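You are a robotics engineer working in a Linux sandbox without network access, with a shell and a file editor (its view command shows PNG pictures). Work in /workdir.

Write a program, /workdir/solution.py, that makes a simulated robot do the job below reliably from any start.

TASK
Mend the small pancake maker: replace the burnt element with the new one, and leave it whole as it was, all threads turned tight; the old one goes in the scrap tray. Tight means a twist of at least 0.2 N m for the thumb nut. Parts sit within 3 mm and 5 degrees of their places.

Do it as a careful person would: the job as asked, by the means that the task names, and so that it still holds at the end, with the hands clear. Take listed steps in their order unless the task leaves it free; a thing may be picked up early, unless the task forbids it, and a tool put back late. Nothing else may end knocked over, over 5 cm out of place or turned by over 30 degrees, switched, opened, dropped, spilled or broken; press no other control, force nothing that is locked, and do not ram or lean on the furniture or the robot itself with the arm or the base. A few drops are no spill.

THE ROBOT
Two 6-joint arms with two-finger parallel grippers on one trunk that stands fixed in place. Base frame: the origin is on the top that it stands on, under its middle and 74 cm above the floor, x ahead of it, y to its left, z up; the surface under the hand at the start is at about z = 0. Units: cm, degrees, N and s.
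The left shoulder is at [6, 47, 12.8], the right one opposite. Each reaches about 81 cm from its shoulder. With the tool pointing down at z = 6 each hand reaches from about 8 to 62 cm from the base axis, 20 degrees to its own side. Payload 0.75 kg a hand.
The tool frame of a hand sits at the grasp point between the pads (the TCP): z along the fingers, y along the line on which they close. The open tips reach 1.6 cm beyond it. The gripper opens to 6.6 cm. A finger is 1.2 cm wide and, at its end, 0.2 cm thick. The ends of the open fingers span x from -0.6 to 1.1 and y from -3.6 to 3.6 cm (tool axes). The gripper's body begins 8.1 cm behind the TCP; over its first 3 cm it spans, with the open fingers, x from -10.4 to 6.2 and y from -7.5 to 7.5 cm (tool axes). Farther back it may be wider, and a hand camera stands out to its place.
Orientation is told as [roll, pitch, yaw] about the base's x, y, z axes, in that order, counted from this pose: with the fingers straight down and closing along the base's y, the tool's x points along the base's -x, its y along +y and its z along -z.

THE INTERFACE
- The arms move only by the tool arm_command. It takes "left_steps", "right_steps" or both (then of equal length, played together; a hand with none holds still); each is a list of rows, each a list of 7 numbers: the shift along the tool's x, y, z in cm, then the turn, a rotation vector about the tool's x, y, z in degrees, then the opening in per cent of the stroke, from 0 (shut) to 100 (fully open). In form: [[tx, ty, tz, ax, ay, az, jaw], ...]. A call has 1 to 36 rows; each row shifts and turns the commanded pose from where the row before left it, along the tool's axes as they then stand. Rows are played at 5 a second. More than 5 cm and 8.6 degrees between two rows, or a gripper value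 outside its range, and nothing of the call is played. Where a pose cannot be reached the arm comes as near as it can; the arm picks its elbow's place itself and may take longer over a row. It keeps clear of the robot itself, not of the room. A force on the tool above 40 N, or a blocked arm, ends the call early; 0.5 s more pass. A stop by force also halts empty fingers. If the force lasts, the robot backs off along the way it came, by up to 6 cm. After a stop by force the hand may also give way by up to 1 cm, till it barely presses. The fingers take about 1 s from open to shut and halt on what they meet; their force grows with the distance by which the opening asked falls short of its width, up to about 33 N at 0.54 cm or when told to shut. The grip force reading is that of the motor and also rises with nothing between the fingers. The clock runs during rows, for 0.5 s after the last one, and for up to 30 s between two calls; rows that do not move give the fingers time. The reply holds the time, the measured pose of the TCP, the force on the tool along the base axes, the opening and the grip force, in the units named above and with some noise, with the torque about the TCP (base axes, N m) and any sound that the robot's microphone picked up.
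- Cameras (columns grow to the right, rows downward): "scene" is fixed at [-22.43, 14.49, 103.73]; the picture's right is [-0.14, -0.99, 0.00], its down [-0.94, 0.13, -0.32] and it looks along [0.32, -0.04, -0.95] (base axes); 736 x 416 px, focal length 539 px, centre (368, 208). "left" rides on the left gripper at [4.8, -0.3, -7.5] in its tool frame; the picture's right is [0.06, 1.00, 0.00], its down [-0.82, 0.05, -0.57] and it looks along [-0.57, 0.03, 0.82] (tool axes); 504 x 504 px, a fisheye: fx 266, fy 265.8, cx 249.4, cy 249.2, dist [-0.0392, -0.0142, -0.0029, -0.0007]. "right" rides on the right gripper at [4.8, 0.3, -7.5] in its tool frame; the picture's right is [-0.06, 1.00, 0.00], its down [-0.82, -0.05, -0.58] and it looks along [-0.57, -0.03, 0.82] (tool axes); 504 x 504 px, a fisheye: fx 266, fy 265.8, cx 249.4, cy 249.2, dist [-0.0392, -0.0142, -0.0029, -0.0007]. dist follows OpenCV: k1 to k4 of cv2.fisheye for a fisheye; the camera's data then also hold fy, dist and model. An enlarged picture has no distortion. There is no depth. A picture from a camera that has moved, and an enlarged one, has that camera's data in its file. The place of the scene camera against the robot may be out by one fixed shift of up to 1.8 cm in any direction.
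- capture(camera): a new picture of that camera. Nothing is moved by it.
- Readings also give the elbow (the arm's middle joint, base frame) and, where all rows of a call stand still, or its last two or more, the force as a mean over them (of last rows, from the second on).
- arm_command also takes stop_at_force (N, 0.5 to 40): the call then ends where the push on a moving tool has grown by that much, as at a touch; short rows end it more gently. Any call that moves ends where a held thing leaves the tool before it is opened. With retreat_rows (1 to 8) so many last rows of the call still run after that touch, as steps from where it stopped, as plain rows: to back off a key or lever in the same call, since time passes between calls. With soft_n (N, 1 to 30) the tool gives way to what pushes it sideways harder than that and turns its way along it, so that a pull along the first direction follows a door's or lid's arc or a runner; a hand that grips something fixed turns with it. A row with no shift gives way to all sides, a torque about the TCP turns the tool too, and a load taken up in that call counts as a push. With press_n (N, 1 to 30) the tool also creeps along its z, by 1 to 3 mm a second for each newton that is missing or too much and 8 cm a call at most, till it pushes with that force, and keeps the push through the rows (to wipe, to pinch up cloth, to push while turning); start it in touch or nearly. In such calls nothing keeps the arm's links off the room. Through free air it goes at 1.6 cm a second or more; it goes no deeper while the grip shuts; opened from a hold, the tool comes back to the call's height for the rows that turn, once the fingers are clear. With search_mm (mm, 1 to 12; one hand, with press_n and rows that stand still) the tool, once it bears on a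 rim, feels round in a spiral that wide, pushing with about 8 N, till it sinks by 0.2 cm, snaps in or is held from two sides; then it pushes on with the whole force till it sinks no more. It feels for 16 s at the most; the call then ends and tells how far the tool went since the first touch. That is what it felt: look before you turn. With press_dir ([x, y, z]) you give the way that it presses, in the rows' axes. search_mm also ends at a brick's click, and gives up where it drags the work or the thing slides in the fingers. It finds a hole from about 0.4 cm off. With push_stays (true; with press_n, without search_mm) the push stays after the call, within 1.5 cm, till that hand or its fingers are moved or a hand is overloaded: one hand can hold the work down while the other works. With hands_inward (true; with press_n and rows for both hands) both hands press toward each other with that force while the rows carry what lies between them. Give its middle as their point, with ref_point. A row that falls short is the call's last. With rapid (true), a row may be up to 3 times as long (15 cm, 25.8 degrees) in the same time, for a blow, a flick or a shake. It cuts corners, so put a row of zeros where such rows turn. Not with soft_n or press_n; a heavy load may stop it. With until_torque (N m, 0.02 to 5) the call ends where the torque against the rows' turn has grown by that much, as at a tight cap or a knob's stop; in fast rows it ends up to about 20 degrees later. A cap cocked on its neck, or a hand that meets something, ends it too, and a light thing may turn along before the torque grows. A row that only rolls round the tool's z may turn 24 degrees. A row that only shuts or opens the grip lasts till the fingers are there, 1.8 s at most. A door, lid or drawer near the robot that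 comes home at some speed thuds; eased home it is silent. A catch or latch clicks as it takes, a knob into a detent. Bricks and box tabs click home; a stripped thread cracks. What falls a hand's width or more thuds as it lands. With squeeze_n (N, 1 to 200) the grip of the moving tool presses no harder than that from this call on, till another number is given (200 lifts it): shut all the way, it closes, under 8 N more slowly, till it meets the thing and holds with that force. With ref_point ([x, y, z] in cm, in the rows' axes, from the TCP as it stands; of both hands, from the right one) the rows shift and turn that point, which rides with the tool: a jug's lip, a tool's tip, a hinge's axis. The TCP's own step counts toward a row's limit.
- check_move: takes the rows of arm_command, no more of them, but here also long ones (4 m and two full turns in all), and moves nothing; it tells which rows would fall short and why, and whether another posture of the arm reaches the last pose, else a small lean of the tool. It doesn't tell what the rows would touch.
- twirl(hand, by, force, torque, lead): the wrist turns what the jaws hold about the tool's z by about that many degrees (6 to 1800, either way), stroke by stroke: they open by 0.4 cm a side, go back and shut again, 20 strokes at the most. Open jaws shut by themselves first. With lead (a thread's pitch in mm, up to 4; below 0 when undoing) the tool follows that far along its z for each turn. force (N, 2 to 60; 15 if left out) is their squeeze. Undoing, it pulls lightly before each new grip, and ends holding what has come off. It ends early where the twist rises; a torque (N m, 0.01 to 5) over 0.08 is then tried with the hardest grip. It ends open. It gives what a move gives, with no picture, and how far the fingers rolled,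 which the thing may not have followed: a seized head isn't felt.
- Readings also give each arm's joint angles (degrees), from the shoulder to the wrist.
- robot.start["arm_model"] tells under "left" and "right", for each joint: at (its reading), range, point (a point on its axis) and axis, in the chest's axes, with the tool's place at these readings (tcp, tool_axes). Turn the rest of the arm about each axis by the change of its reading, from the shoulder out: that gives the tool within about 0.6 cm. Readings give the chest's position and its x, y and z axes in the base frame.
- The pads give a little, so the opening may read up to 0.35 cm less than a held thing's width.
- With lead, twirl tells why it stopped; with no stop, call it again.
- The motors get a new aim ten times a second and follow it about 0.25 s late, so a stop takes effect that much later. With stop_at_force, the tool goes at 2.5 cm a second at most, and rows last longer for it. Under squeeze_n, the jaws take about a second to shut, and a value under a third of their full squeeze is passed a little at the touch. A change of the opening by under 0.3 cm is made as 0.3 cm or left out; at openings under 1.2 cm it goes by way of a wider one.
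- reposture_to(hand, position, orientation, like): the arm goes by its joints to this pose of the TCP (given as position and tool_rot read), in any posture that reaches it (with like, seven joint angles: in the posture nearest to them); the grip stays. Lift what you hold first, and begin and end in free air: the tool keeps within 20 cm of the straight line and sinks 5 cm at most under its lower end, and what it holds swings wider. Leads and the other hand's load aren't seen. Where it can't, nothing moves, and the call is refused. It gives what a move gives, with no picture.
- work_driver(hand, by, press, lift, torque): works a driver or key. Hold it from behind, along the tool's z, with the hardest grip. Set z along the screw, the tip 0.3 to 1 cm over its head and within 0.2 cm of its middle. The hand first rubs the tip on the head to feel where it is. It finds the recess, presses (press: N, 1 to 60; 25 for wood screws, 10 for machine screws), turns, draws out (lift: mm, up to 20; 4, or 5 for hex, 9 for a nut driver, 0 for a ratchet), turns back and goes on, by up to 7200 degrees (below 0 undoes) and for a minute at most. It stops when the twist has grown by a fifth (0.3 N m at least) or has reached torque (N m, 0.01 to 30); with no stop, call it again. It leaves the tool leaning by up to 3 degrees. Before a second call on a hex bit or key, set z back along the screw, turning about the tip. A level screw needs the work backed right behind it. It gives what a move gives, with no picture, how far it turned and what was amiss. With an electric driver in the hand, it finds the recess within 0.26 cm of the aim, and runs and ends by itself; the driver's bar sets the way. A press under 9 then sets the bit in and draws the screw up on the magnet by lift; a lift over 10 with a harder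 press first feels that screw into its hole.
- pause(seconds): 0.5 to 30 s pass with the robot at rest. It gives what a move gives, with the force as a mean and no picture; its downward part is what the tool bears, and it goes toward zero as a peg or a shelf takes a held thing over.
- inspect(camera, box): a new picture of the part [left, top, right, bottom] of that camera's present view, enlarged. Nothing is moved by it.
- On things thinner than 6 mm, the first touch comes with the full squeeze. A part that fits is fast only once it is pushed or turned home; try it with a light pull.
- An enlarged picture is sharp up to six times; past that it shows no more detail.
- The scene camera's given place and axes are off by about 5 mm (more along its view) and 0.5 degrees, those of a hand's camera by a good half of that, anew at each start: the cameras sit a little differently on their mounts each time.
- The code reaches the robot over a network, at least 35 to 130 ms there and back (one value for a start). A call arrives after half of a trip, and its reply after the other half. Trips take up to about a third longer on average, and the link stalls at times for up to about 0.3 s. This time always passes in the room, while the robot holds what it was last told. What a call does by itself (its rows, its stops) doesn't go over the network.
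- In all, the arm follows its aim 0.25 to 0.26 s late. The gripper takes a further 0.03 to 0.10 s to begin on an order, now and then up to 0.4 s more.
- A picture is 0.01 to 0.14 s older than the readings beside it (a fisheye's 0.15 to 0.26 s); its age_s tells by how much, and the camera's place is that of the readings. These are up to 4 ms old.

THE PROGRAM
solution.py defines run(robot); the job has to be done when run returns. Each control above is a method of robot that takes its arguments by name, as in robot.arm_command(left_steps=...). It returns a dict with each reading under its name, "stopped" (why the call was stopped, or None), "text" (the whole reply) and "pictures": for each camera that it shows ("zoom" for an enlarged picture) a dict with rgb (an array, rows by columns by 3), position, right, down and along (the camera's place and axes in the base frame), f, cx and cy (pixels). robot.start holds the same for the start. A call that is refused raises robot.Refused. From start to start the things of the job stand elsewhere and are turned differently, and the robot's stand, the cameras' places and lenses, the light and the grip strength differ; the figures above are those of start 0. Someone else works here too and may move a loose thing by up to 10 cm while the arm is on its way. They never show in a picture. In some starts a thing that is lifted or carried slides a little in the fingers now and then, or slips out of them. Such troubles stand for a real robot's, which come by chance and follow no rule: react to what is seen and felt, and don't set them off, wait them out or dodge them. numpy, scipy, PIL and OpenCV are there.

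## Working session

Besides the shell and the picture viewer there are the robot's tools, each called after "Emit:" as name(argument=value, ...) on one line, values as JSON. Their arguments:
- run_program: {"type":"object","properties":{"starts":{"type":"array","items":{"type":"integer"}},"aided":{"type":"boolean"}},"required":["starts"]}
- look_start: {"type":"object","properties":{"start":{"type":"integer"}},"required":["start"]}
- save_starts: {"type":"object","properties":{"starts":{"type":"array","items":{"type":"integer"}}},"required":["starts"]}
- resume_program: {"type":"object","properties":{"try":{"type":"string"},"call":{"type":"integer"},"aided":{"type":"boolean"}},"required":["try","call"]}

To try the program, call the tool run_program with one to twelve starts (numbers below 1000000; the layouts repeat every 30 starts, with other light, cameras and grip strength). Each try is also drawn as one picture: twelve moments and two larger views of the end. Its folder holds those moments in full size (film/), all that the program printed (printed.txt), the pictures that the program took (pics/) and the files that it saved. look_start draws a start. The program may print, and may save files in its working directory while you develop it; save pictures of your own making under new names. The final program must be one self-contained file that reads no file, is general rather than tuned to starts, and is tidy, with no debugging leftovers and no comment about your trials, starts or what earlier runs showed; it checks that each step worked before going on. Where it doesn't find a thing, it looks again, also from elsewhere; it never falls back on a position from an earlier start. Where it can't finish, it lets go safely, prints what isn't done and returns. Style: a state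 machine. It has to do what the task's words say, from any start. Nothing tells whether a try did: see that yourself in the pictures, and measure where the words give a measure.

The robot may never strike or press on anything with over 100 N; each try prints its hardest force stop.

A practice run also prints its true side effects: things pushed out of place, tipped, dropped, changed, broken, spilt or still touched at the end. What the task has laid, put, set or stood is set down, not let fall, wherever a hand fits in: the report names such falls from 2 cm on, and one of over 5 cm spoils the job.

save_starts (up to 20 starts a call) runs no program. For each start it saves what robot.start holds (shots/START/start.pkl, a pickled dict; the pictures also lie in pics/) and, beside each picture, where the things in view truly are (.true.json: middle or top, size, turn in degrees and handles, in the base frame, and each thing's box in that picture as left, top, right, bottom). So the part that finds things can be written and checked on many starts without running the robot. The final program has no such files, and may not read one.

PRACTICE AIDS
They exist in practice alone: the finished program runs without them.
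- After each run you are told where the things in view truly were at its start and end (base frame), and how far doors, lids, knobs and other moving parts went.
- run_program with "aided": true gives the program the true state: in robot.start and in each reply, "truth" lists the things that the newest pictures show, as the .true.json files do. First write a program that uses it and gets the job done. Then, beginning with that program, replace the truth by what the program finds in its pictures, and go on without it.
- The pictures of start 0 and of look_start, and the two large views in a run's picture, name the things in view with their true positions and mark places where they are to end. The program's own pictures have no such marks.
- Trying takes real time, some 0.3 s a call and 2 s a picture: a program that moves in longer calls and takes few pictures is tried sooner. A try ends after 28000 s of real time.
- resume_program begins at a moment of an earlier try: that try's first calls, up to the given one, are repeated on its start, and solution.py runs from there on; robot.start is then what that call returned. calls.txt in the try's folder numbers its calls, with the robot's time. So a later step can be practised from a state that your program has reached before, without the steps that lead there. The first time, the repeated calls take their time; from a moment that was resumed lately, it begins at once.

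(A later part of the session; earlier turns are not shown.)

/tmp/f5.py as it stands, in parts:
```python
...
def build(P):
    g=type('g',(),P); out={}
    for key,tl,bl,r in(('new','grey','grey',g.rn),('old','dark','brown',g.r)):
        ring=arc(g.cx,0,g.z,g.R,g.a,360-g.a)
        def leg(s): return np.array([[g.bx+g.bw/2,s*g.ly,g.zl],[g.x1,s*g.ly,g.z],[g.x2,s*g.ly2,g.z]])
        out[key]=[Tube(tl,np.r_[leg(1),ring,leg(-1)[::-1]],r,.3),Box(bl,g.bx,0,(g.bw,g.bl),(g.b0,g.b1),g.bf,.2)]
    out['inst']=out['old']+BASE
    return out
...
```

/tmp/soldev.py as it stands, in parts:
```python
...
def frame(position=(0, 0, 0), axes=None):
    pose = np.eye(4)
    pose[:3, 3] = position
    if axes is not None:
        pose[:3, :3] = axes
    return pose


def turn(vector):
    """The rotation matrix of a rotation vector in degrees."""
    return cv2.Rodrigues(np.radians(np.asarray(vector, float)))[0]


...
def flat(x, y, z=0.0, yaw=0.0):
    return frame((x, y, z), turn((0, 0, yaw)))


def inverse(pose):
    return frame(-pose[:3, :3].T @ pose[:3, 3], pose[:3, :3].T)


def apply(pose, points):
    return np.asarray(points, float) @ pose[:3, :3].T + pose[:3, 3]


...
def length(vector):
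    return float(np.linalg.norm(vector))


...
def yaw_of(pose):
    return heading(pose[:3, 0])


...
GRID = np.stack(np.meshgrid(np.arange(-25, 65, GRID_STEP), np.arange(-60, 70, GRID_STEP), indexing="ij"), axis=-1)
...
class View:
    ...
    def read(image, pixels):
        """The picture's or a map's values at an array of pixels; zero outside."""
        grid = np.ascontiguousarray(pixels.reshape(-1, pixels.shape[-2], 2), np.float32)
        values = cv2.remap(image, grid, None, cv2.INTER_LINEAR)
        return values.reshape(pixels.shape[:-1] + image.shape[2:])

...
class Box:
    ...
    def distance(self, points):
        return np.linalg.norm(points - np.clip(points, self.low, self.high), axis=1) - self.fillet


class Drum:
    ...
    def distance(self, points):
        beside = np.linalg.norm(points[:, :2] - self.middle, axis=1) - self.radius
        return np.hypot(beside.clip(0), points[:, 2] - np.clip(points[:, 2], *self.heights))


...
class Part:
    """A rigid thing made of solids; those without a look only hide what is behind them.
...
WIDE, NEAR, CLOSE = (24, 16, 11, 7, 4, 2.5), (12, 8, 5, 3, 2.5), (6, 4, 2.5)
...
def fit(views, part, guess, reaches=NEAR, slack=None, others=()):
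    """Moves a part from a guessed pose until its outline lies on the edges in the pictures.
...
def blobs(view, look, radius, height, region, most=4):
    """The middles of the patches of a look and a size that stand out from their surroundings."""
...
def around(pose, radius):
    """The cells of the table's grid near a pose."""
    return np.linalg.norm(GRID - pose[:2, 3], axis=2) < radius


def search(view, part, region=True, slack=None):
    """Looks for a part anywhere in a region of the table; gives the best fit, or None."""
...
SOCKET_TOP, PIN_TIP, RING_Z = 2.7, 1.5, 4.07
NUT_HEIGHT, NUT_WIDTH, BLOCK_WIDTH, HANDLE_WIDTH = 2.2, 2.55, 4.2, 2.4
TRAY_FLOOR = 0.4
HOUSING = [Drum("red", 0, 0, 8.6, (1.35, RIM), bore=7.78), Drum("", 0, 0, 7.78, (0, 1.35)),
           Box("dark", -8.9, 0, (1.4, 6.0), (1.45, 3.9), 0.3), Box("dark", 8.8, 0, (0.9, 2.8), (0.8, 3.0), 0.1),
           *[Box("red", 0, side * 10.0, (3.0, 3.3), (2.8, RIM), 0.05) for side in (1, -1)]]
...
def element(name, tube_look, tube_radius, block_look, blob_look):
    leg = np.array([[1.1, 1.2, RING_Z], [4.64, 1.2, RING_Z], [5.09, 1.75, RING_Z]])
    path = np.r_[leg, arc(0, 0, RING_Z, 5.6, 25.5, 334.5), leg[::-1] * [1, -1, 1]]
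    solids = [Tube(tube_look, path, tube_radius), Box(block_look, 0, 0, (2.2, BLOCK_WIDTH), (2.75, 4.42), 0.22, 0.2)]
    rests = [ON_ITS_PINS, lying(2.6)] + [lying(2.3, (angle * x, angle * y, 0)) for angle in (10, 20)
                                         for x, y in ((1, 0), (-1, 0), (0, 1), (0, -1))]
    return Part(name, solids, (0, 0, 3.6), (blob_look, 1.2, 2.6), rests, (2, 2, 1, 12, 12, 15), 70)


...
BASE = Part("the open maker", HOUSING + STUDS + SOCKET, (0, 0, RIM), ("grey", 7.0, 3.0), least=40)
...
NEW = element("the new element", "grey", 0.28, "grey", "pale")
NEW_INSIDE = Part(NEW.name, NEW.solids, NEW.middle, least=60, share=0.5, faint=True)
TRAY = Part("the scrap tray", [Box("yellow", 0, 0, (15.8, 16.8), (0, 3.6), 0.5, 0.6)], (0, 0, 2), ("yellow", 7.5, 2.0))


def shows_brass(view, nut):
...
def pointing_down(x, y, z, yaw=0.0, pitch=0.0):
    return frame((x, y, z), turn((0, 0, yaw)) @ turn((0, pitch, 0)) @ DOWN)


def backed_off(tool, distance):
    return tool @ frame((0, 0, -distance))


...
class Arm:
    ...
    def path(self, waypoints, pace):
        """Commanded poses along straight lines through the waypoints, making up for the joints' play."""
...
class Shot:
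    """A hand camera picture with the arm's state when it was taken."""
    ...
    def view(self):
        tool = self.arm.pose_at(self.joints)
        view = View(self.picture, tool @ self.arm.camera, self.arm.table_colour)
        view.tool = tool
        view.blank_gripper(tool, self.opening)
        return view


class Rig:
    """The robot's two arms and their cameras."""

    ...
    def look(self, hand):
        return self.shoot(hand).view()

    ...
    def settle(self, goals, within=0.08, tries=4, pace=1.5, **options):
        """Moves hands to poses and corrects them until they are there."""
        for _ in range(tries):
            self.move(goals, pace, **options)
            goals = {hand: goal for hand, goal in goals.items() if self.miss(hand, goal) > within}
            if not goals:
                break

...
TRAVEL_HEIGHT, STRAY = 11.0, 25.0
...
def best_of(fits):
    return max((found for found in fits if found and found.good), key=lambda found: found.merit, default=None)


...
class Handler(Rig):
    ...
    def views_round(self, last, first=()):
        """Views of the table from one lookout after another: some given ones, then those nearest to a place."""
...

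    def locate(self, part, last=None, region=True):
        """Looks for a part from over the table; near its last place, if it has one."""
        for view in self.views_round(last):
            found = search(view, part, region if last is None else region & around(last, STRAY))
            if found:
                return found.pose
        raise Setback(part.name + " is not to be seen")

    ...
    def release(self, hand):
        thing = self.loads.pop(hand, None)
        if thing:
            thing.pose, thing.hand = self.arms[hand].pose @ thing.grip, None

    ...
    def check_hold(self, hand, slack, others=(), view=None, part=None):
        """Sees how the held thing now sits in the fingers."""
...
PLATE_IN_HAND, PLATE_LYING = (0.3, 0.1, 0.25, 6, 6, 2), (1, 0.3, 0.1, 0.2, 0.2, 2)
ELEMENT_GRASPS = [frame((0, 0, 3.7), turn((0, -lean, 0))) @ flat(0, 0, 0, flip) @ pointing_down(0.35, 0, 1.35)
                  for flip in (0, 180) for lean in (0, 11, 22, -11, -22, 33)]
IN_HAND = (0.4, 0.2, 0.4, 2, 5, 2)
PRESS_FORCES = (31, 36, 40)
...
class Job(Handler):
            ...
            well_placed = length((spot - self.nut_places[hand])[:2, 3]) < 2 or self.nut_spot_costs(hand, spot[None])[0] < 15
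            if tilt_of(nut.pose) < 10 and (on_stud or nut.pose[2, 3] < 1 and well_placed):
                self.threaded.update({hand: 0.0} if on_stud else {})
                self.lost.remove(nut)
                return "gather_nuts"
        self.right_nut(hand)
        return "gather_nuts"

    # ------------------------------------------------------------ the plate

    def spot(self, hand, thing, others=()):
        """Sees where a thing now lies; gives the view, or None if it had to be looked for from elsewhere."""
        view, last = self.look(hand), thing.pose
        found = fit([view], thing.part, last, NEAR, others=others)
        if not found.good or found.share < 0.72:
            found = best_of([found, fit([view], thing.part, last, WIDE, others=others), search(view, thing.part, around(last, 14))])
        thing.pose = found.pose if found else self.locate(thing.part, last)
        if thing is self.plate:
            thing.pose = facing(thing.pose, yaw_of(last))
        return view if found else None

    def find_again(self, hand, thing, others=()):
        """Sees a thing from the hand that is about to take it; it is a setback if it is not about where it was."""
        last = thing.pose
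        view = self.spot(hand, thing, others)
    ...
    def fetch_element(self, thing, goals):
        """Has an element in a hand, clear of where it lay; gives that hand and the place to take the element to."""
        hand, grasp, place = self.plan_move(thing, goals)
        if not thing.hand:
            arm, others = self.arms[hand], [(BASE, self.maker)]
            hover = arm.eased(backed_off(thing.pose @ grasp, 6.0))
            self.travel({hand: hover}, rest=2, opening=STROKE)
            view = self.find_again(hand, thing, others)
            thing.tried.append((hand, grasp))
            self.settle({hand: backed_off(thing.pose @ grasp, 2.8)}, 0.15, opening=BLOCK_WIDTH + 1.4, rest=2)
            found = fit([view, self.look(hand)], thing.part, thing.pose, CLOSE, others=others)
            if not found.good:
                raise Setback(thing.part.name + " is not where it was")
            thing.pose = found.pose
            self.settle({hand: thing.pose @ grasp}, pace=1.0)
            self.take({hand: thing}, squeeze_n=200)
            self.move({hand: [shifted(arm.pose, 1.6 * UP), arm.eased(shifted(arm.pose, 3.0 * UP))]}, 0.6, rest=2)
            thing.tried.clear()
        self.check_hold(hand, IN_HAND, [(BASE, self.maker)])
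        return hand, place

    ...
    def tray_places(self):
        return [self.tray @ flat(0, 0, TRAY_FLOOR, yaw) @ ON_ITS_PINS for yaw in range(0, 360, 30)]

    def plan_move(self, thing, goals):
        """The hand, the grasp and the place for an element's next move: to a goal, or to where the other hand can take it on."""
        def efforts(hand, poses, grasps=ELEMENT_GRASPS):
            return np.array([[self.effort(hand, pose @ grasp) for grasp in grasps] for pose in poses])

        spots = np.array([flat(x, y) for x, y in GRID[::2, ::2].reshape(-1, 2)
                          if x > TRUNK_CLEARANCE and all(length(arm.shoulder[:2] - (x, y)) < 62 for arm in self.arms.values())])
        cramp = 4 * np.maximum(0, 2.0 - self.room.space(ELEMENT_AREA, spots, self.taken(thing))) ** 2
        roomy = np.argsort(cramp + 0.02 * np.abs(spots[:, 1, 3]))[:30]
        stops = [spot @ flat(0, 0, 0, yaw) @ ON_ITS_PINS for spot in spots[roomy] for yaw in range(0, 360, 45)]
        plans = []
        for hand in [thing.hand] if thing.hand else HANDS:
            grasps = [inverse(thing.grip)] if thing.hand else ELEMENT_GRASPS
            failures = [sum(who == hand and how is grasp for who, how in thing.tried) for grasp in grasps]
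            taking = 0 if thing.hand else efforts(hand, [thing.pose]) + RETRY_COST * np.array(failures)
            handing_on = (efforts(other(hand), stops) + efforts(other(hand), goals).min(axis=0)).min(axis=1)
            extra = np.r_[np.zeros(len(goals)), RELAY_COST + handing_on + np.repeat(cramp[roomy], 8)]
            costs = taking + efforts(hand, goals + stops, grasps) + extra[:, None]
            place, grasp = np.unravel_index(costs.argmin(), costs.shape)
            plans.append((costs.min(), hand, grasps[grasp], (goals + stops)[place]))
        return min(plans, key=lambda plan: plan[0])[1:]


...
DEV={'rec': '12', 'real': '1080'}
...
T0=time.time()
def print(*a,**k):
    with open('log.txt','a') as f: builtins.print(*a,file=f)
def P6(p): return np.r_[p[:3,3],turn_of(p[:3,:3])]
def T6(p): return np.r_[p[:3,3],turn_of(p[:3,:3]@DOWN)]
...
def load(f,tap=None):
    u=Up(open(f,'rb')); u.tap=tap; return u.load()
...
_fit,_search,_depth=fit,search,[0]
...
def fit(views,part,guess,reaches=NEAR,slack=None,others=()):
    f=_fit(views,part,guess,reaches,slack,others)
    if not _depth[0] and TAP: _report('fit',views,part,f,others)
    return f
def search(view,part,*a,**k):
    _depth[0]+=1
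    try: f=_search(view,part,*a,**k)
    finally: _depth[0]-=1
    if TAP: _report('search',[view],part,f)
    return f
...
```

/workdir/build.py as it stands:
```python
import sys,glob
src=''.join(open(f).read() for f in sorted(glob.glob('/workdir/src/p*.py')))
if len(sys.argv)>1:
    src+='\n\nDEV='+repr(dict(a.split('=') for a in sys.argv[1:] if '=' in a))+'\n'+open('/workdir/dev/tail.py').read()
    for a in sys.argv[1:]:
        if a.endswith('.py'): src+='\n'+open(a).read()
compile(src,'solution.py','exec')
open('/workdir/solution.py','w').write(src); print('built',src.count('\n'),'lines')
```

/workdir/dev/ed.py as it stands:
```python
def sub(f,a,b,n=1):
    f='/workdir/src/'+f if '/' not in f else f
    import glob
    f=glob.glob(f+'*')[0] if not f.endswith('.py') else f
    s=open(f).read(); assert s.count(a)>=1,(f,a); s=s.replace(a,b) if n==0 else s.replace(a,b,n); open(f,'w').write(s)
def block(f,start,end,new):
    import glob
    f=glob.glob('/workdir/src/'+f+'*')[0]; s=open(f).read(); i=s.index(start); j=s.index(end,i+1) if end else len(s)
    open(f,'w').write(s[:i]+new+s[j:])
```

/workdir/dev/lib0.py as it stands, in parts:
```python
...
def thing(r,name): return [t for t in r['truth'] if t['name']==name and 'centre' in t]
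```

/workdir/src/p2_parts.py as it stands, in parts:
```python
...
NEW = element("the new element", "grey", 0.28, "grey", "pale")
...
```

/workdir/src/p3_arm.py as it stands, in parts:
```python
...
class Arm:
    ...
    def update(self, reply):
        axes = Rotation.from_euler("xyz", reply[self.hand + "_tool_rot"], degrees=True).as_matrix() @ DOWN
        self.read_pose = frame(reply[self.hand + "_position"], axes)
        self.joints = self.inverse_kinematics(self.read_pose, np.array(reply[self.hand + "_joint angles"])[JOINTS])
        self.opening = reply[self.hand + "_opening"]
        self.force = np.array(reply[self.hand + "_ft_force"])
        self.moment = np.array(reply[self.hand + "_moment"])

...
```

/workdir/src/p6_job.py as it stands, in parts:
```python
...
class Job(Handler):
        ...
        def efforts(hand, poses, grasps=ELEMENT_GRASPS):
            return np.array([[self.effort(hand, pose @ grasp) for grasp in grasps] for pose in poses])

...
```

```bash
cd /workdir && cat > /tmp/mkdev.sh <<'E'
cd /workdir; cp solution.py /tmp/keep_solution.py; python3 build.py draw=0 >/dev/null; cp solution.py /tmp/soldev.py; cp /tmp/keep_solution.py solution.py
E
sh /tmp/mkdev.sh; cd runs/052_start13; ls pics | grep -E "^(16[7-9]|17|18|21[01])" | grep png | tr '\n' ' '; python3 - <<'E'
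import cv2,glob,numpy as np
fs=[f for f in sorted(glob.glob('pics/*.png')) if 168<=int(f[5:8])<=186 and 'scene' not in f]
print(fs)
ims=[cv2.imread(f) for f in fs][:8]
while len(ims)<8: ims.append(ims[0]*0)
cv2.imwrite('/tmp/m.png',cv2.resize(np.vstack([np.hstack(ims[:4]),np.hstack(ims[4:])]),None,fx=.8,fy=.8))
E
```

```text
167_right.png 169_right.png 172_right.png 177_right.png 179_right.png 186_left.png 188_left.png 210_right.png ['pics/169_right.png', 'pics/172_right.png', 'pics/177_right.png', 'pics/179_right.png', 'pics/186_left.png']
```

View /tmp/m.png

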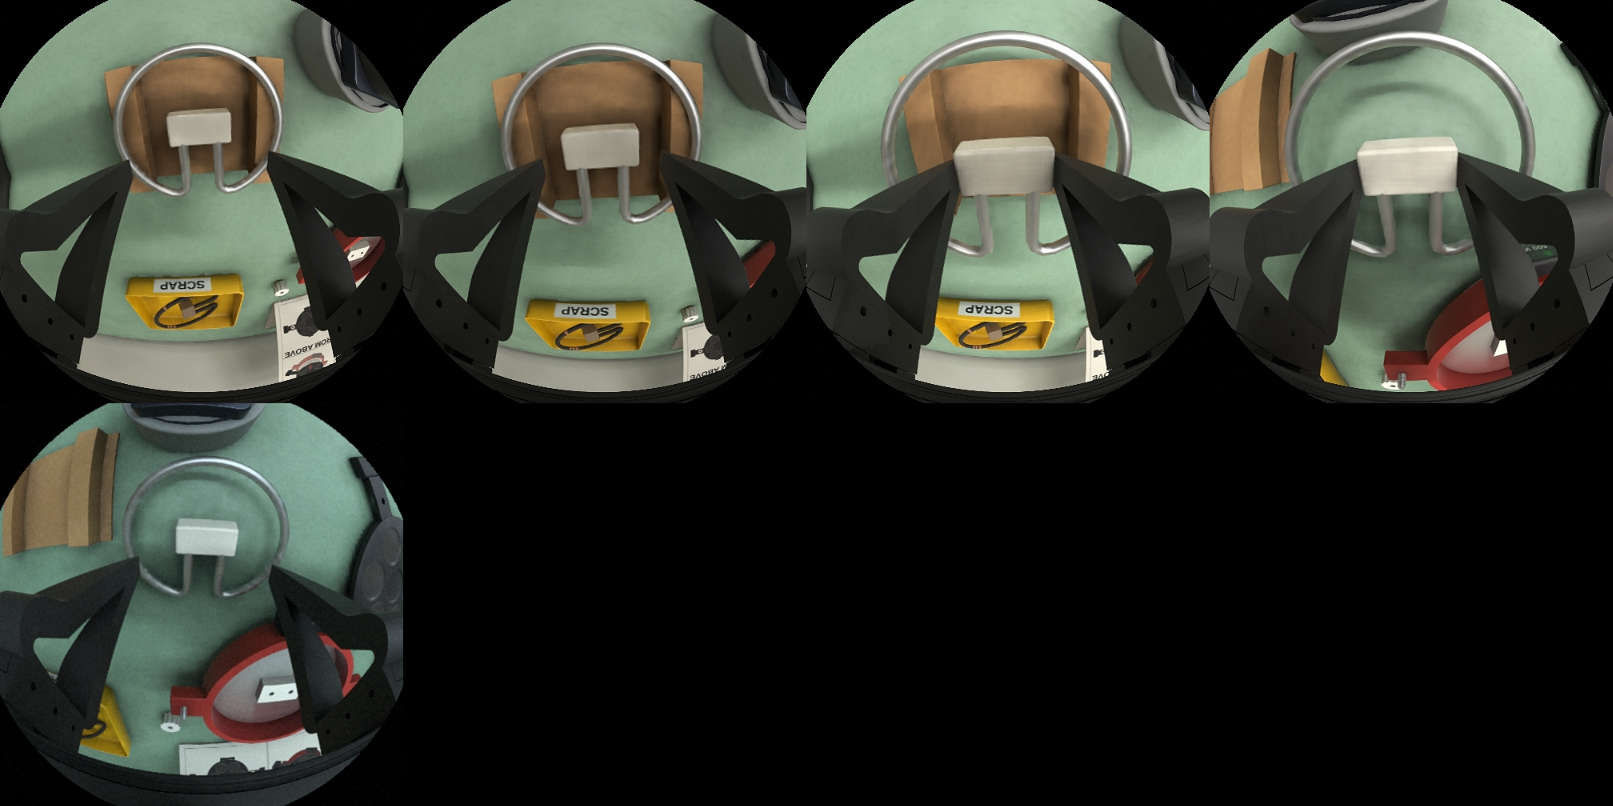

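```bash
cd /workdir/runs/052_start13; ls pics | grep png | awk -F_ '$1>188' | tr '\n' ' '; python3 - <<'E'
import cv2,glob,numpy as np
fs=[f for f in sorted(glob.glob('fits/*NEW*.jpg')) if int(f[5:8])>=184]
print(fs[:8])
ims=[cv2.resize(cv2.imread(f),(640,640)) for f in fs][:6]
cv2.imwrite('/tmp/m.png',np.vstack([np.hstack(ims[:3]),np.hstack(ims[3:])]))
E
sed -n 60,149p /workdir/src/p1_view.py
```

```text
196_left.png 198_scene.png 202_left.png 204_left.png 206_left.png 210_right.png 212_right.png 215_left.png 217_left.png 220_left.png 222_left.png 224_left.png 227_right.png 229_right.png 232_right.png 235_left.png 238_right.png 239_scene.png 244_left.png 246_left.png 248_left.png 250_left.png 254_right.png 256_right.png 259_left.png 263_right.png 266_left.png 267_scene.png 271_left.png 273_left.png 275_left.png 277_left.png 281_right.png 283_right.png 285_right.png 288_left.png 291_right.png 292_scene.png 297_left.png 299_left.png 301_left.png 303_left.png 307_right.png 309_right.png 312_left.png 315_right.png 318_left.png 319_scene.png 323_left.png 325_left.png 327_left.png 329_left.png 332_right.png 334_right.png 337_right.png 340_left.png 343_right.png 344_scene.png 349_left.png 351_left.png 353_left.png 355_left.png 358_right.png 360_right.png 364_left.png 367_right.png 370_left.png 371_scene.png 375_left.png 377_left.png 379_left.png 381_left.png 384_right.png 386_right.png 388_right.png 392_left.png 395_right.png ['fits/184_062_NEW.jpg', 'fits/186_063_NEW.jpg', 'fits/186_064_NEW.jpg', 'fits/205_065_NEW.jpg', 'fits/211_066_NEW.jpg', 'fits/211_067_NEW.jpg', 'fits/231_068_NEW.jpg', 'fits/236_069_NEW.jpg']

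    def blank_gripper(self, tool, opening):
        hidden = np.zeros_like(self.valid)
        corners = np.r_[FINGER[::-1], FINGER_SHADOW, FINGER[-1:]] + [0, opening / 2, 0]
        for side in (1, -1):
            border = apply(tool, along_path(corners * [1, side, 1], 0.15)[0])
            cv2.fillPoly(hidden, [self.project(border).round().astype(np.int32)], 1)
        self.valid[cv2.dilate(hidden, np.ones((5, 5), np.uint8)) > 0] = 0

    def blank_ball(self, middle, radius):
        size = self.focal[0] * radius / length(middle - self.pose[:3, 3])
        cv2.circle(self.valid, self.project(middle).round().astype(int).tolist(), round(size), 0, -1)

    def project(self, points):
        points = apply(inverse(self.pose), points)
        if self.lens is None:
            return points[..., :2] / np.maximum(points[..., 2:], 1e-3) * self.focal + self.centre
        radius = np.hypot(points[..., 0], points[..., 1]) + 1e-9
        angle = np.minimum(np.arctan2(radius, points[..., 2]), 1.5)
        bent = angle * (1 + sum(k * angle ** (2 * i + 2) for i, k in enumerate(self.lens)))
        return points[..., :2] * (bent / radius)[..., None] * self.focal + self.centre

    @staticmethod
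    def read(image, pixels):
        """The picture's or a map's values at an array of pixels; zero outside."""
        grid = np.ascontiguousarray(pixels.reshape(-1, pixels.shape[-2], 2), np.float32)
        values = cv2.remap(image, grid, None, cv2.INTER_LINEAR)
        return values.reshape(pixels.shape[:-1] + image.shape[2:])

    def from_above(self, look, height):
        """A map laid on the table's grid at some height, and which cells are in good view."""
        points = np.dstack([GRID, np.full(GRID.shape[:2], height)])
        pixels = self.project(points)
        steep = unit(self.pose[:3, 3] - points)[..., 2] > 0.4
        return self.read(self.maps[look], pixels), (self.read(self.valid, pixels) > 0) & steep


# ---------------------------------------------------------------- solids, of which the models are made

def along_path(corners, step):
    """Evenly spread points on a path of straight pieces, and the path's direction at each."""
    corners = np.asarray(corners, float)
    ends = np.r_[0, np.cumsum(np.linalg.norm(np.diff(corners, axis=0), axis=1))]
    count = max(1, round(ends[-1] / step))
    places = (np.arange(count) + 0.5) * ends[-1] / count
    points = np.column_stack([np.interp(places, ends, corners[:, i]) for i in range(3)])
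    return points, unit(np.diff(corners, axis=0))[np.searchsorted(ends, places) - 1]


def arc(x, y, z, radius, start=0.0, end=360.0):
    angles = np.radians(np.linspace(start, end, 73))
    return np.column_stack([x + radius * np.cos(angles), y + radius * np.sin(angles), np.full(73, z)])


def slab(eye, rays, low, high):
    """Where rays enter and leave the space between two values, axis by axis."""
    rays = np.where(np.abs(rays) < 1e-9, 1e-9, rays)
    first, second = (low - eye) / rays, (high - eye) / rays
    return np.minimum(first, second), np.maximum(first, second)


class Box:
    def __init__(self, look, x, y, size, heights, fillet=0.0, step=0.35):
        self.look, self.fillet = look, fillet
        self.low = np.array([x - size[0] / 2, y - size[1] / 2, heights[0]]) + fillet
        self.high = np.array([x + size[0] / 2, y + size[1] / 2, heights[1]]) - fillet
        ends = np.array([self.low, self.high])
        corners = [(i, j, k) for i in (0, 1) for j in (0, 1) for k in (0, 1)]
        self.lines = [along_path([ends[a, (0, 1, 2)], ends[b, (0, 1, 2)]], step) for a in corners for b in corners
                      if a < b and np.abs(np.subtract(a, b)).sum() == 1]

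    def edges(self, eye):
        return self.lines

    def hit(self, eye, rays, core):
        inset = 0.01 if core else -self.fillet
        enter, leave = slab(eye, rays, self.low + inset, self.high - inset)
        enter, leave = enter.max(axis=1), leave.min(axis=1)
        return np.where((enter < leave) & (enter > 0), enter, np.inf)

    def distance(self, points):
        return np.linalg.norm(points - np.clip(points, self.low, self.high), axis=1) - self.fillet


class Drum:
    """An upright cylinder, hollow if it has a bore."""

    def __init__(self, look, x, y, radius, heights, bore=0.0, step=0.5):
        self.look, self.fillet, self.step = look, 0.0, step
        self.middle, self.radius, self.heights, self.bore = np.array([x, y]), radius, heights, bore
```

View /tmp/m.png

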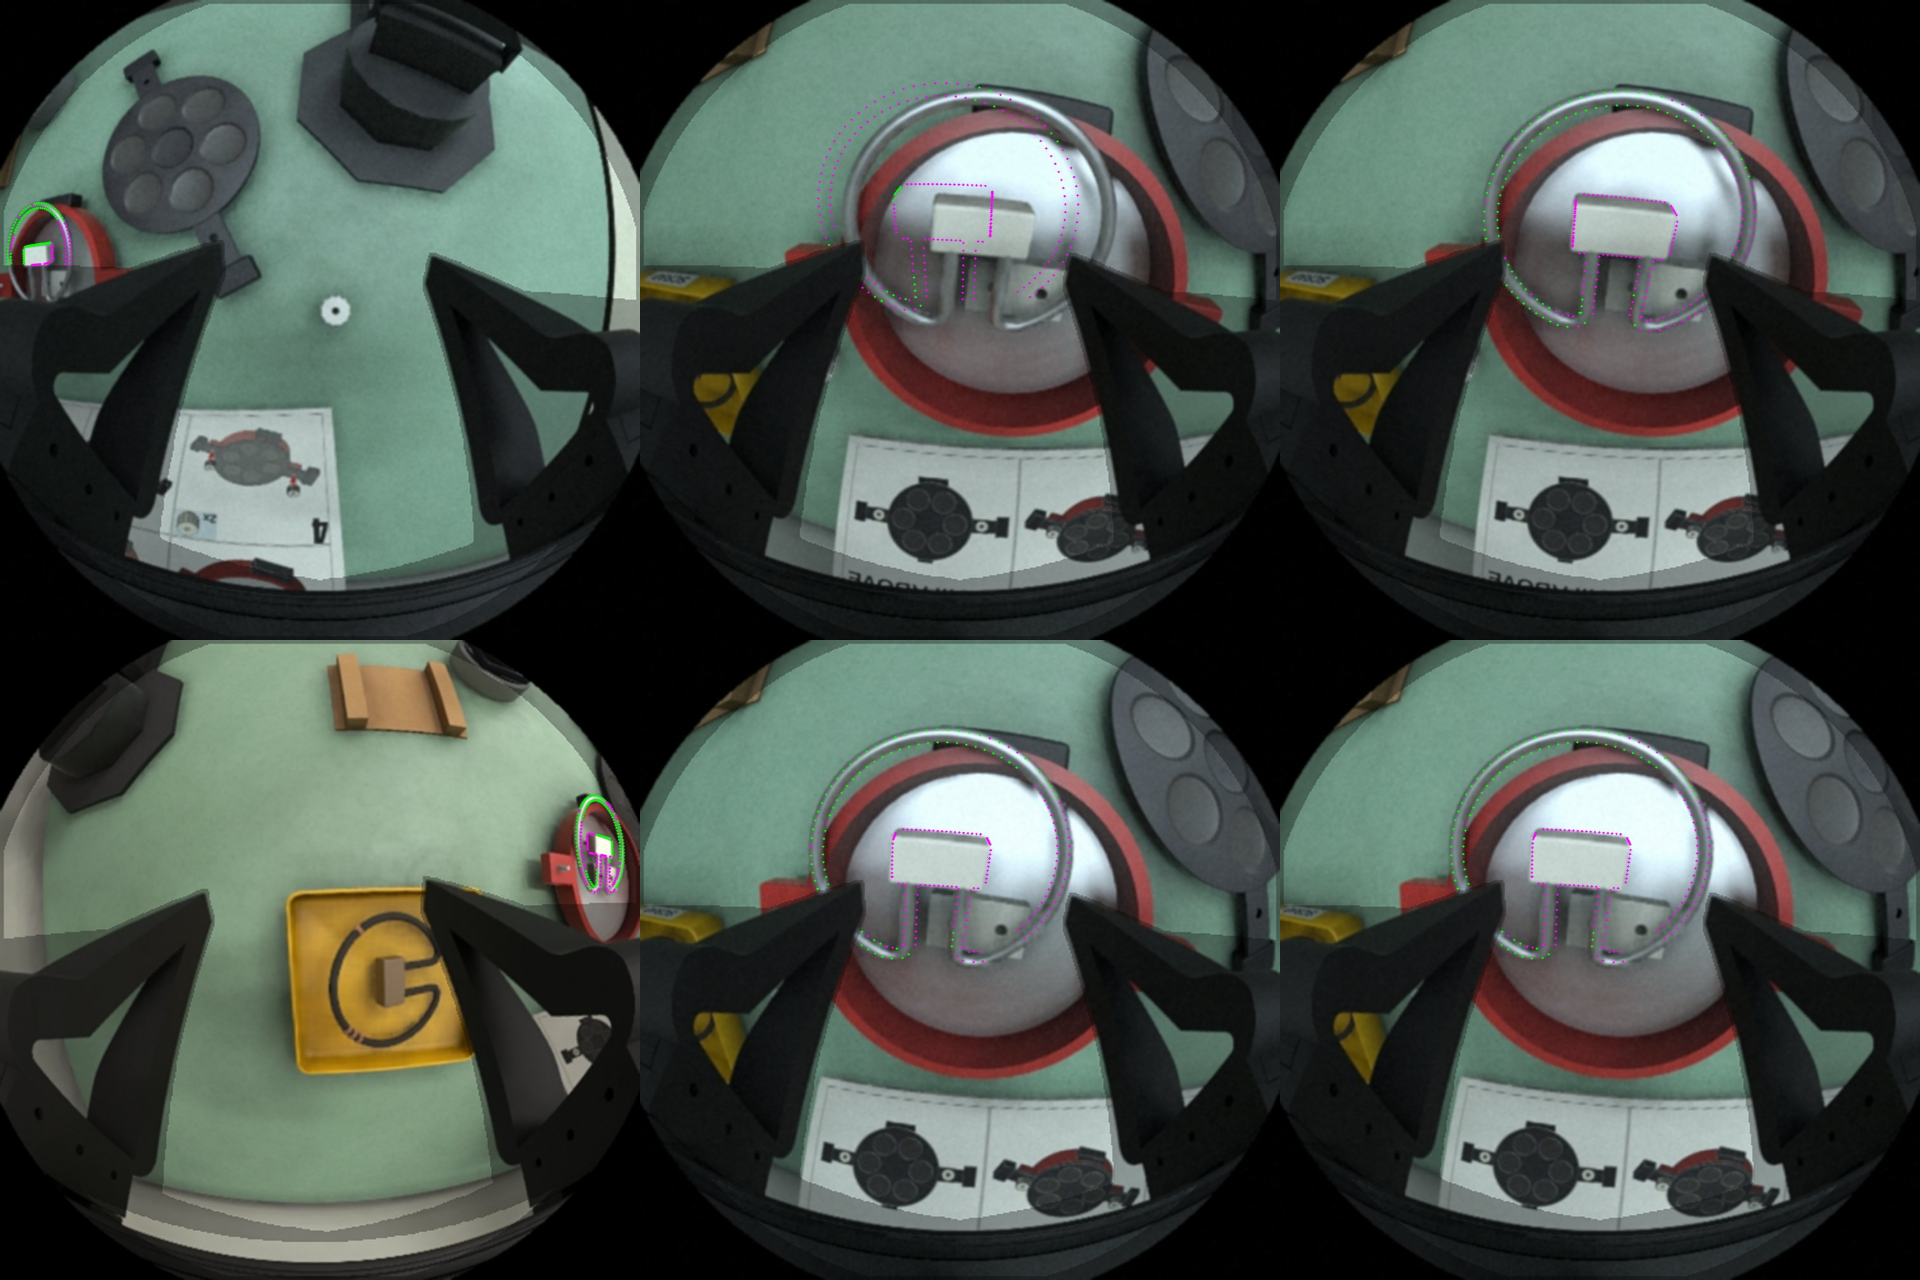

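```bash
cd /tmp && cat > /tmp/o4.py <<'E'
import sys,glob,os,re,json; os.chdir('/tmp'); sys.path.insert(0,'/tmp')
from soldev import *
import soldev; soldev.print=lambda *a:0
from PIL import Image
import builtins; print=builtins.print
job,_=load('/workdir/runs/052_start13/ck_184_fit_new.pkl')
NI=Part(NEW.name,NEW.solids,NEW.middle,NEW.blob,NEW.rests,NEW.slack,60,0.5,True)
def V(k):
    pf=glob.glob(f'/workdir/runs/052_start13/pics/{k}_[lr]*.png')[0]; s=json.load(open(pf[:-3]+'json')); s['rgb']=np.array(Image.open(pf).convert('RGB'))
    return Shot(job.arms['left' if 'left' in pf else 'right'],s).view()
R=lambda f:'none' if f is None else f'{apply(f.pose,NEW.middle)} {P6(f.pose)[3:]} {f.share:.2f} {f.count}'
for k in (186,196,202,204,206,210,212,215,217,244):
    v=V(k); t=time.time()
    print(k,'S',R(soldev._search(v,NI,around(job.maker,12))),round(time.time()-t,1),'| blobs',np.array(blobs(v,'pale',1.2,2.6,around(job.maker,12))).ravel())
    if k in (217,244):
        for r in (NEAR,WIDE): print('   fit',R(soldev._fit([v],NI,job.new.pose,r,others=[(BASE,job.maker)])))
E
python3 /tmp/o4.py
```

```text
186 S none 0.7 | blobs [26.5 13.  24.5  6.5 22.   9.  31.   0.5]
196 S none 0.5 | blobs [23.5  8.  26.5  9.5 31.   0.5]
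202 S none 0.6 | blobs [21.5 16.  28.   5.5 23.5  5.  31.5 13. ]
204 S none 0.6 | blobs [26.  17.  30.  15.  19.5 13.  25.   5. ]
206 S none 0.7 | blobs [19.  11.5 25.5 17.  28.5 15.5 23.5  7. ]
210 S [20.34 14.27  2.6 ] [ 30.43 -28.38 -98.06] 0.58 119 0.7 | blobs [21.5 15.  20.5 10.  21.5  6. ]
212 S none 0.9 | blobs [23.5  5.5 29.   6. ]
215 S [22.09  8.21  3.04] [-7.84  8.09  0.22] 0.91 169 0.9 | blobs [22.   6.5 23.5 16.  20.  12.5 23.   0. ]
217 S none 0.7 | blobs [22.5  7.  22.  16.  28.5 15.  20.  13. ]
   fit [22.55  7.59  3.45] [ 0.08 19.32 -1.34] 0.26 62
   fit [22.69  9.43  3.74] [-9.76 11.13 -1.56] 0.89 226
244 S none 0.7 | blobs [23.   6.5 22.  16.5 20.5  8.5 28.5 15. ]
   fit [22.56  8.82  2.96] [ -3.59   2.22 -15.65] 0.45 102
   fit [22.64  9.37  3.66] [-8.96 11.61 -1.12] 0.83 198
```

```bash
cd /workdir && cp -r src src_0730 && cat > /tmp/e.py <<'E'
exec(open('/workdir/dev/ed.py').read())
sub('p1','''        beside = np.linalg.norm(points[:, :2] - self.middle, axis=1) - self.radius
''','''        out = np.linalg.norm(points[:, :2] - self.middle, axis=1)
        beside = np.maximum(out - self.radius, self.bore - out)
''')
sub('p2','NUT_HEIGHT, NUT_WIDTH, BLOCK_WIDTH, HANDLE_WIDTH = 2.2, 2.55, 4.2, 2.4','NUT_HEIGHT, NUT_WIDTH, BLOCK_WIDTH, BLOCK_DEPTH, HANDLE_WIDTH = 2.2, 2.55, 4.2, 2.2, 2.4')
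sub('p2','(2.2, BLOCK_WIDTH), (2.75','(BLOCK_DEPTH, BLOCK_WIDTH), (2.75')
sub('p2','NEW.middle, least=60, share=0.5, faint=True)','NEW.middle, slack=NEW.slack, least=60, share=0.5, faint=True)')
sub('p2','''("yellow", 7.5, 2.0))
''','''("yellow", 7.5, 2.0))
TRAY_WALLS = [wall for side in (1, -1) for wall in (Box("", 7.7 * side, 0, (0.4, 16.8), (0, 3.6)), Box("", 0, 8.2 * side, (15.8, 0.4), (0, 3.6)))]
''')
sub('p5','''    def locate(self, part, last=None, region=True):
        """Looks for a part from over the table; near its last place, if it has one."""
        for view in self.views_round(last):
            found = search(view, part, region if last is None else region & around(last, STRAY))
''','''    def seek(self, view, part, last, radius):
        """Looks for a part in a view, round its last place."""
        return search(view, part, around(last, radius))

    def locate(self, part, last=None, region=True):
        """Looks for a part from over the table: near its last place if it has one, else in a region."""
        for view in self.views_round(last):
            found = search(view, part, region) if last is None else self.seek(view, part, last, STRAY)
''')
sub('p6','''ELEMENT_GRASPS = [frame((0, 0, 3.7), turn((0, -lean, 0))) @ flat(0, 0, 0, flip) @ pointing_down(0.35, 0, 1.35)
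                  for flip in (0, 180) for lean in (0, 11, 22, -11, -22, 33)]
''','''END_GRASPS = [frame((0, 0, 3.7), turn((0, -lean, 0))) @ flat(0, 0, 0, flip) @ pointing_down(0.35, 0, 1.35)
              for flip in (0, 180) for lean in (0, 11, 22, -11, -22, 33)]
SIDE_GRASPS = [flat(0, 0, 3.7, flip) @ pointing_down(0.35, 0, 1.5) for flip in (90, -90)]
FINGERS_AT_ENDS = np.array([(x, y, z) for x in (-0.6, 0.6) for y in (-2.9, -2.4, 2.4, 2.9) for z in (3.4, 4.2, 5.0)])
''')
sub('p6','grasps=ELEMENT_GRASPS):','grasps=END_GRASPS):')
sub('p6','if thing.hand else ELEMENT_GRASPS','if thing.hand else self.grasps_for(thing)')
sub('p6','''    def plan_move(self, thing, goals):''','''    def grasps_for(self, element):
        """Grasps by the block's ends; by its sides where a wall leaves the fingers no room there, or the ends have failed."""
        gap = min(wall.distance(apply(inverse(pose) @ element.pose, FINGERS_AT_ENDS)).min()
                  for walls, pose in ((TRAY_WALLS, self.tray), (HOUSING[:1], self.maker)) for wall in walls)
        return (END_GRASPS, SIDE_GRASPS)[(int(gap < 0.25) + len(element.tried) // 3) % 2]

    def plan_move(self, thing, goals):''')
sub('p6','''    # ------------------------------------------------------------ the plate

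    def spot(self, hand, thing, others=()):
        """Sees where a thing now lies; gives the view, or None if it had to be looked for from elsewhere."""
        view, last = self.look(hand), thing.pose
        found = fit([view], thing.part, last, NEAR, others=others)
        if not found.good or found.share < 0.72:
            found = best_of([found, fit([view], thing.part, last, WIDE, others=others), search(view, thing.part, around(last, 14))])
''','''    # ------------------------------------------------------------ finding things again

    def model(self, part, pose):
        """The model to fit a part by: over the maker's bright liner the new element's edges are faint."""
        return NEW_INSIDE if part is NEW and length((pose - self.maker)[:2, 3]) < 11 else part

    def seek(self, view, part, last, radius):
        """Looks for a part round its last place; the new element is also tried all over the maker, where it doesn't stand out."""
        spots = GRID[::5, ::5][(around(self.maker, 8) & around(last, radius))[::5, ::5]] if part is NEW else []
        fits = [fit([view], NEW_INSIDE, flat(*spot, 0.2, yaw_of(last)), WIDE, others=[(BASE, self.maker)]) for spot in spots]
        return best_of([super().seek(view, part, last, radius)] + [found for found in fits if found.share > 0.72])

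    def spot(self, hand, thing, others=()):
        """Sees where a thing now lies; gives the view, or None if it had to be looked for from elsewhere."""
        view, last, part = self.look(hand), thing.pose, self.model(thing.part, thing.pose)
        found = fit([view], part, last, NEAR, others=others)
        if not found.good or found.share < 0.72:
            found = best_of([found, fit([view], part, last, WIDE, others=others), self.seek(view, thing.part, last, 14)])
''')
sub('p6','''        return view

    def lift_plate(self):''','''        return view

    # ------------------------------------------------------------ the plate

    def lift_plate(self):''')
sub('p6','''            thing.tried.append((hand, grasp))
            self.settle({hand: backed_off(thing.pose @ grasp, 2.8)}, 0.15, opening=BLOCK_WIDTH + 1.4, rest=2)
            found = fit([view, self.look(hand)], thing.part, thing.pose, CLOSE, others=others)
''','''            thing.tried.append((hand, grasp))
            thing.width = BLOCK_WIDTH if abs(grasp[1, 1]) > 0.7 else BLOCK_DEPTH
            self.settle({hand: backed_off(thing.pose @ grasp, 2.8)}, 0.15, opening=thing.width + 1.4, rest=2)
            found = fit([view, self.look(hand)], self.model(thing.part, thing.pose), thing.pose, CLOSE, others=others)
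''')
sub('p6','''        self.check_hold(hand, IN_HAND, [(BASE, self.maker)])
        return hand, place''','''        self.check_hold(hand, IN_HAND, [(BASE, self.maker)], part=self.model(thing.part, self.arms[hand].pose))
        return hand, place''')
E
python3 /tmp/e.py && sh /tmp/mkdev.sh && cd /tmp && cat > /tmp/o4.py <<'E'
import sys,glob,os,re,json; os.chdir('/tmp'); sys.path.insert(0,'/tmp')
from soldev import *
import soldev; soldev.print=lambda *a:0
from PIL import Image
import builtins; print=builtins.print
job,_=load('/workdir/runs/052_start13/ck_167_recover.pkl'); job.release('left'); print(P6(job.new.pose))
def V(k):
    pf=glob.glob(f'/workdir/runs/052_start13/pics/{k}_[lr]*.png')[0]; s=json.load(open(pf[:-3]+'json')); s['rgb']=np.array(Image.open(pf).convert('RGB'))
    return Shot(job.arms['left' if 'left' in pf else 'right'],s).view()
R=lambda f:'none' if f is None else f'{apply(f.pose,NEW.middle)} {P6(f.pose)[3:]} {f.share:.2f} {f.count}'
for k in (186,202,204,206,210,212,217):
    v=V(k); t=time.time()
    print(k,'S',R(job.seek(v,NEW,job.new.pose,25)),round(time.time()-t,1))
job,_=load('/workdir/runs/052_start0/ck_126_scrap_old.pkl'); print(len(job.grasps_for(job.old)),len(job.grasps_for(job.new))); h,g,p=job.plan_move(job.old,job.tray_places()); print(h,T6(job.old.pose@g),P6(p),P6(job.tray))
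job.old.pose=job.maker; print(len(job.grasps_for(job.old)))
E
python3 /tmp/o4.py; cd /workdir; sed -n '118,121p' runs/052_start0/calls.txt | cut -c1-120;  sed -n '165,169p' runs/052_start13/calls.txt | cut -c1-120; head -3 runs/052_start0/calls.txt | cut -c1-150
```

```text
[25.61 11.1   4.67 -0.78  0.16 -1.03]
186 S [11.07  2.11  2.01] [-0.6  25.25  0.34] 0.92 176 1.6
202 S [22.47  9.68  3.22] [-1.36  3.89 -1.09] 0.81 92 2.4
204 S none 1.7
206 S none 1.8
210 S [22.55  9.02  4.13] [-7.19  9.3  -1.74] 0.90 138 2.1
212 S none 1.8
217 S [22.74  9.44  3.84] [-7.2  10.09 -5.14] 0.84 148 2.1
2 12
118 221.8 s capture
119 226.9 s arm_command
120 227.0 s capture
121 228.2 s arm_command
165 313.7 s arm_command
166 313.8 s capture
167 318.2 s arm_command
168 318.3 s capture
169 319.5 s arm_command
1 2.5 s arm_command
2 2.5 s capture
3 2.7 s capture
Traceback (most recent call last):
  File "/tmp/o4.py", line 14, in <module>
    job,_=load('/workdir/runs/052_start0/ck_126_scrap_old.pkl'); print(len(job.grasps_for(job.old)),len(job.grasps_for(job.new))); h,g,p=job.plan_move(job.old,job.tray_places()); print(h,T6(job.old.pose@g),P6(p),P6(job.tray))
                                                                                                                                         ~~~~~~~~~~~~~^^^^^^^^^^^^^^^^^^^^^^^^^^^
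  File "/tmp/soldev.py", line 2028, in g
    r=f(s,*a,**k); h(s,r,*a); return r
  File "/tmp/soldev.py", line 1911, in plan_move
    taking = 0 if thing.hand else efforts(hand, [thing.pose]) + RETRY_COST * np.array(failures)
                                  ~~~~~~~~~~~~~~~~~~~~~~~~~~~~^~~~~~~~~~~~~~~~~~~~~~~~~~~~~~~~~
ValueError: operands could not be broadcast together with shapes (1,12) (2,) 
```

```bash
cd /workdir && cat > /tmp/e.py <<'E'
exec(open('/workdir/dev/ed.py').read())
sub('p6','efforts(hand, [thing.pose]) +','efforts(hand, [thing.pose], grasps) +')
sub('p6','def efforts(hand, poses, grasps=END_GRASPS):','def efforts(hand, poses, grasps=END_GRASPS):')
E
python3 /tmp/e.py; cat > /tmp/pick.py <<'E'
_run=run
def run(robot):
    if robot.start['t']<260: DEV.update(ck='52:119_recover',stop='fit_new')
    else: DEV.update(ck='52:167_recover',stop='put_plate_on')
    _run(robot)
E
ls runs/052_*/ck_119_recover* runs/052_*/ck_167_recover*; python3 build.py rec=7 real=200 /tmp/pick.py
```

```text
runs/052_start0/ck_119_recover.pkl
runs/052_start13/ck_167_recover.pkl
built 2057 lines
```

Emit:
resume_program(try="052_start0", call=119, aided=true)

```text
start 0: the program ran to its end; ended at 227 s after 0 calls; force stops 0; side effects: none; picture: runs/053_start0/film.png
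truly, at the start (base frame, cm): well plate middle [27.0, 11.0, 4.2], turned -90.0 degrees; new element middle [0.6, -13.9, 1.5], turned -58.0 degrees; thumb nut middle [27.0, 21.4, 6.0], turned -90.0 degrees; thumb nut middle [27.0, 0.6, 6.0], turned -90.0 degrees; scrap tray top [37.0, -16.5, 0.4], turned -90.0 degrees; leaflet middle [51.4, 27.4, 13.3], turned -91.0 degrees; small pancake maker middle [26.8, 11.0, 2.9], turned -90.0 degrees; card insert middle [20.0, -16.0, 1.4], turned -90.0 degrees; scrap tray middle [37.0, -16.5, 1.8], turned -90.0 degrees
truly, at the end (base frame, cm): well plate middle [12.6, 24.0, 0.9], turned -135.0 degrees; new element middle [0.6, -13.9, 1.5], turned -58.0 degrees; thumb nut middle [30.3, 40.0, 1.1], turned 23.0 degrees; thumb nut middle [34.9, -1.0, 1.1], turned -24.0 degrees; burnt element middle [31.7, -10.9, 2.1], turned -128.0 degrees; scrap tray top [36.9, -16.5, 0.4], turned -90.0 degrees; scrap tray middle [36.9, -16.5, 1.8], turned -90.0 degrees; card insert middle [20.0, -16.0, 1.4], turned -90.0 degrees; small pancake maker middle [26.5, 11.1, 2.9], turned -90.0 degrees; leaflet middle [51.4, 27.4, 13.3], turned -91.0 degrees
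END 119
```

Emit:
resume_program(try="052_start13", call=167, aided=true)

```text
start 13: the program ran to its end; ended at 318 s after 0 calls; force stops 0; side effects: none; picture: runs/054_start13/film.png
truly, at the start (base frame, cm): well plate middle [27.0, 11.0, 4.2], turned -90.0 degrees; new element middle [7.3, -13.0, 2.1], turned -89.0 degrees; thumb nut middle [27.0, 21.4, 6.0], turned -90.0 degrees; thumb nut middle [27.0, 0.6, 6.0], turned -90.0 degrees; scrap tray top [37.0, -16.5, 0.4], turned -90.0 degrees; scrap tray middle [37.0, -16.5, 1.8], turned -90.0 degrees; leaflet middle [49.7, 22.1, 13.3], turned -84.0 degrees; small pancake maker middle [26.8, 11.0, 2.9], turned -90.0 degrees; card insert middle [7.6, -13.0, 1.4], turned -89.0 degrees
truly, at the end (base frame, cm): well plate middle [13.2, 25.1, 0.9], turned -150.0 degrees; new element middle [23.1, 9.0, 3.3], turned -90.0 degrees; thumb nut middle [28.1, 41.4, 1.1], turned 112.0 degrees; thumb nut middle [34.2, -0.9, 1.1], turned 10.0 degrees; burnt element middle [36.9, -16.9, 1.9], turned 1.0 degrees; scrap tray top [37.0, -16.5, 0.4], turned -90.0 degrees; small pancake maker middle [26.5, 11.2, 2.9], turned -90.0 degrees; card insert middle [7.6, -13.0, 1.4], turned -89.0 degrees; scrap tray middle [37.0, -16.5, 1.8], turned -90.0 degrees; leaflet middle [49.7, 22.1, 13.3], turned -84.0 degrees
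END 167
```

```bash
cd /workdir; for d in runs/053_* runs/054_*; do echo "# $d"; grep -v -E "TRUE (well|thumb|small)" $d/log.txt | cut -c1-150 | head -60; done
```

```text
# runs/053_start0
resumed /workdir/runs/052_start0/ck_119_recover.pkl
== recover at call 119 t 227 real 369
TIME GUARD
END call 119 t 226.9 real 0
# runs/054_start13
resumed /workdir/runs/052_start13/ck_167_recover.pkl
== recover at call 167 t 318 real 495
TIME GUARD
END call 167 t 318.2 real 0
```

```bash
cd /workdir && cat > /tmp/pick.py <<'E'
_run=run
def run(robot):
    global T0; T0=time.time()
    if robot.start['t']<260: DEV.update(ck='52:119_recover',stop='fit_new')
    else: DEV.update(ck='52:167_recover',stop='put_plate_on')
    _run(robot)
E
python3 build.py rec=7 real=170 draw=0 /tmp/pick.py
```

```text
built 2058 lines
```

Emit:
resume_program(try="052_start13", call=167, aided=true)

```text
start 13: the program ran to its end; ended at 369 s after 36 calls; force stops 0; side effects: none; picture: runs/055_start13/film.png
truly, at the start (base frame, cm): well plate middle [27.0, 11.0, 4.2], turned -90.0 degrees; new element middle [7.3, -13.0, 2.1], turned -89.0 degrees; thumb nut middle [27.0, 21.4, 6.0], turned -90.0 degrees; thumb nut middle [27.0, 0.6, 6.0], turned -90.0 degrees; scrap tray top [37.0, -16.5, 0.4], turned -90.0 degrees; scrap tray middle [37.0, -16.5, 1.8], turned -90.0 degrees; leaflet middle [49.7, 22.1, 13.3], turned -84.0 degrees; small pancake maker middle [26.8, 11.0, 2.9], turned -90.0 degrees; card insert middle [7.6, -13.0, 1.4], turned -89.0 degrees
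truly, at the end (base frame, cm): well plate middle [13.2, 25.1, 0.9], turned -150.0 degrees; new element middle [26.5, 11.2, 2.9], turned -90.0 degrees; thumb nut middle [28.1, 41.4, 1.1], turned 112.0 degrees; thumb nut middle [34.2, -0.9, 1.1], turned 10.0 degrees; burnt element middle [36.9, -16.9, 1.9], turned 1.0 degrees; scrap tray top [37.0, -16.5, 0.4], turned -90.0 degrees; small pancake maker middle [26.5, 11.2, 2.9], turned -90.0 degrees; scrap tray middle [37.0, -16.5, 1.8], turned -90.0 degrees; card insert middle [7.6, -13.0, 1.4], turned -89.0 degrees; leaflet middle [49.7, 22.1, 13.3], turned -84.0 degrees
END 203
```

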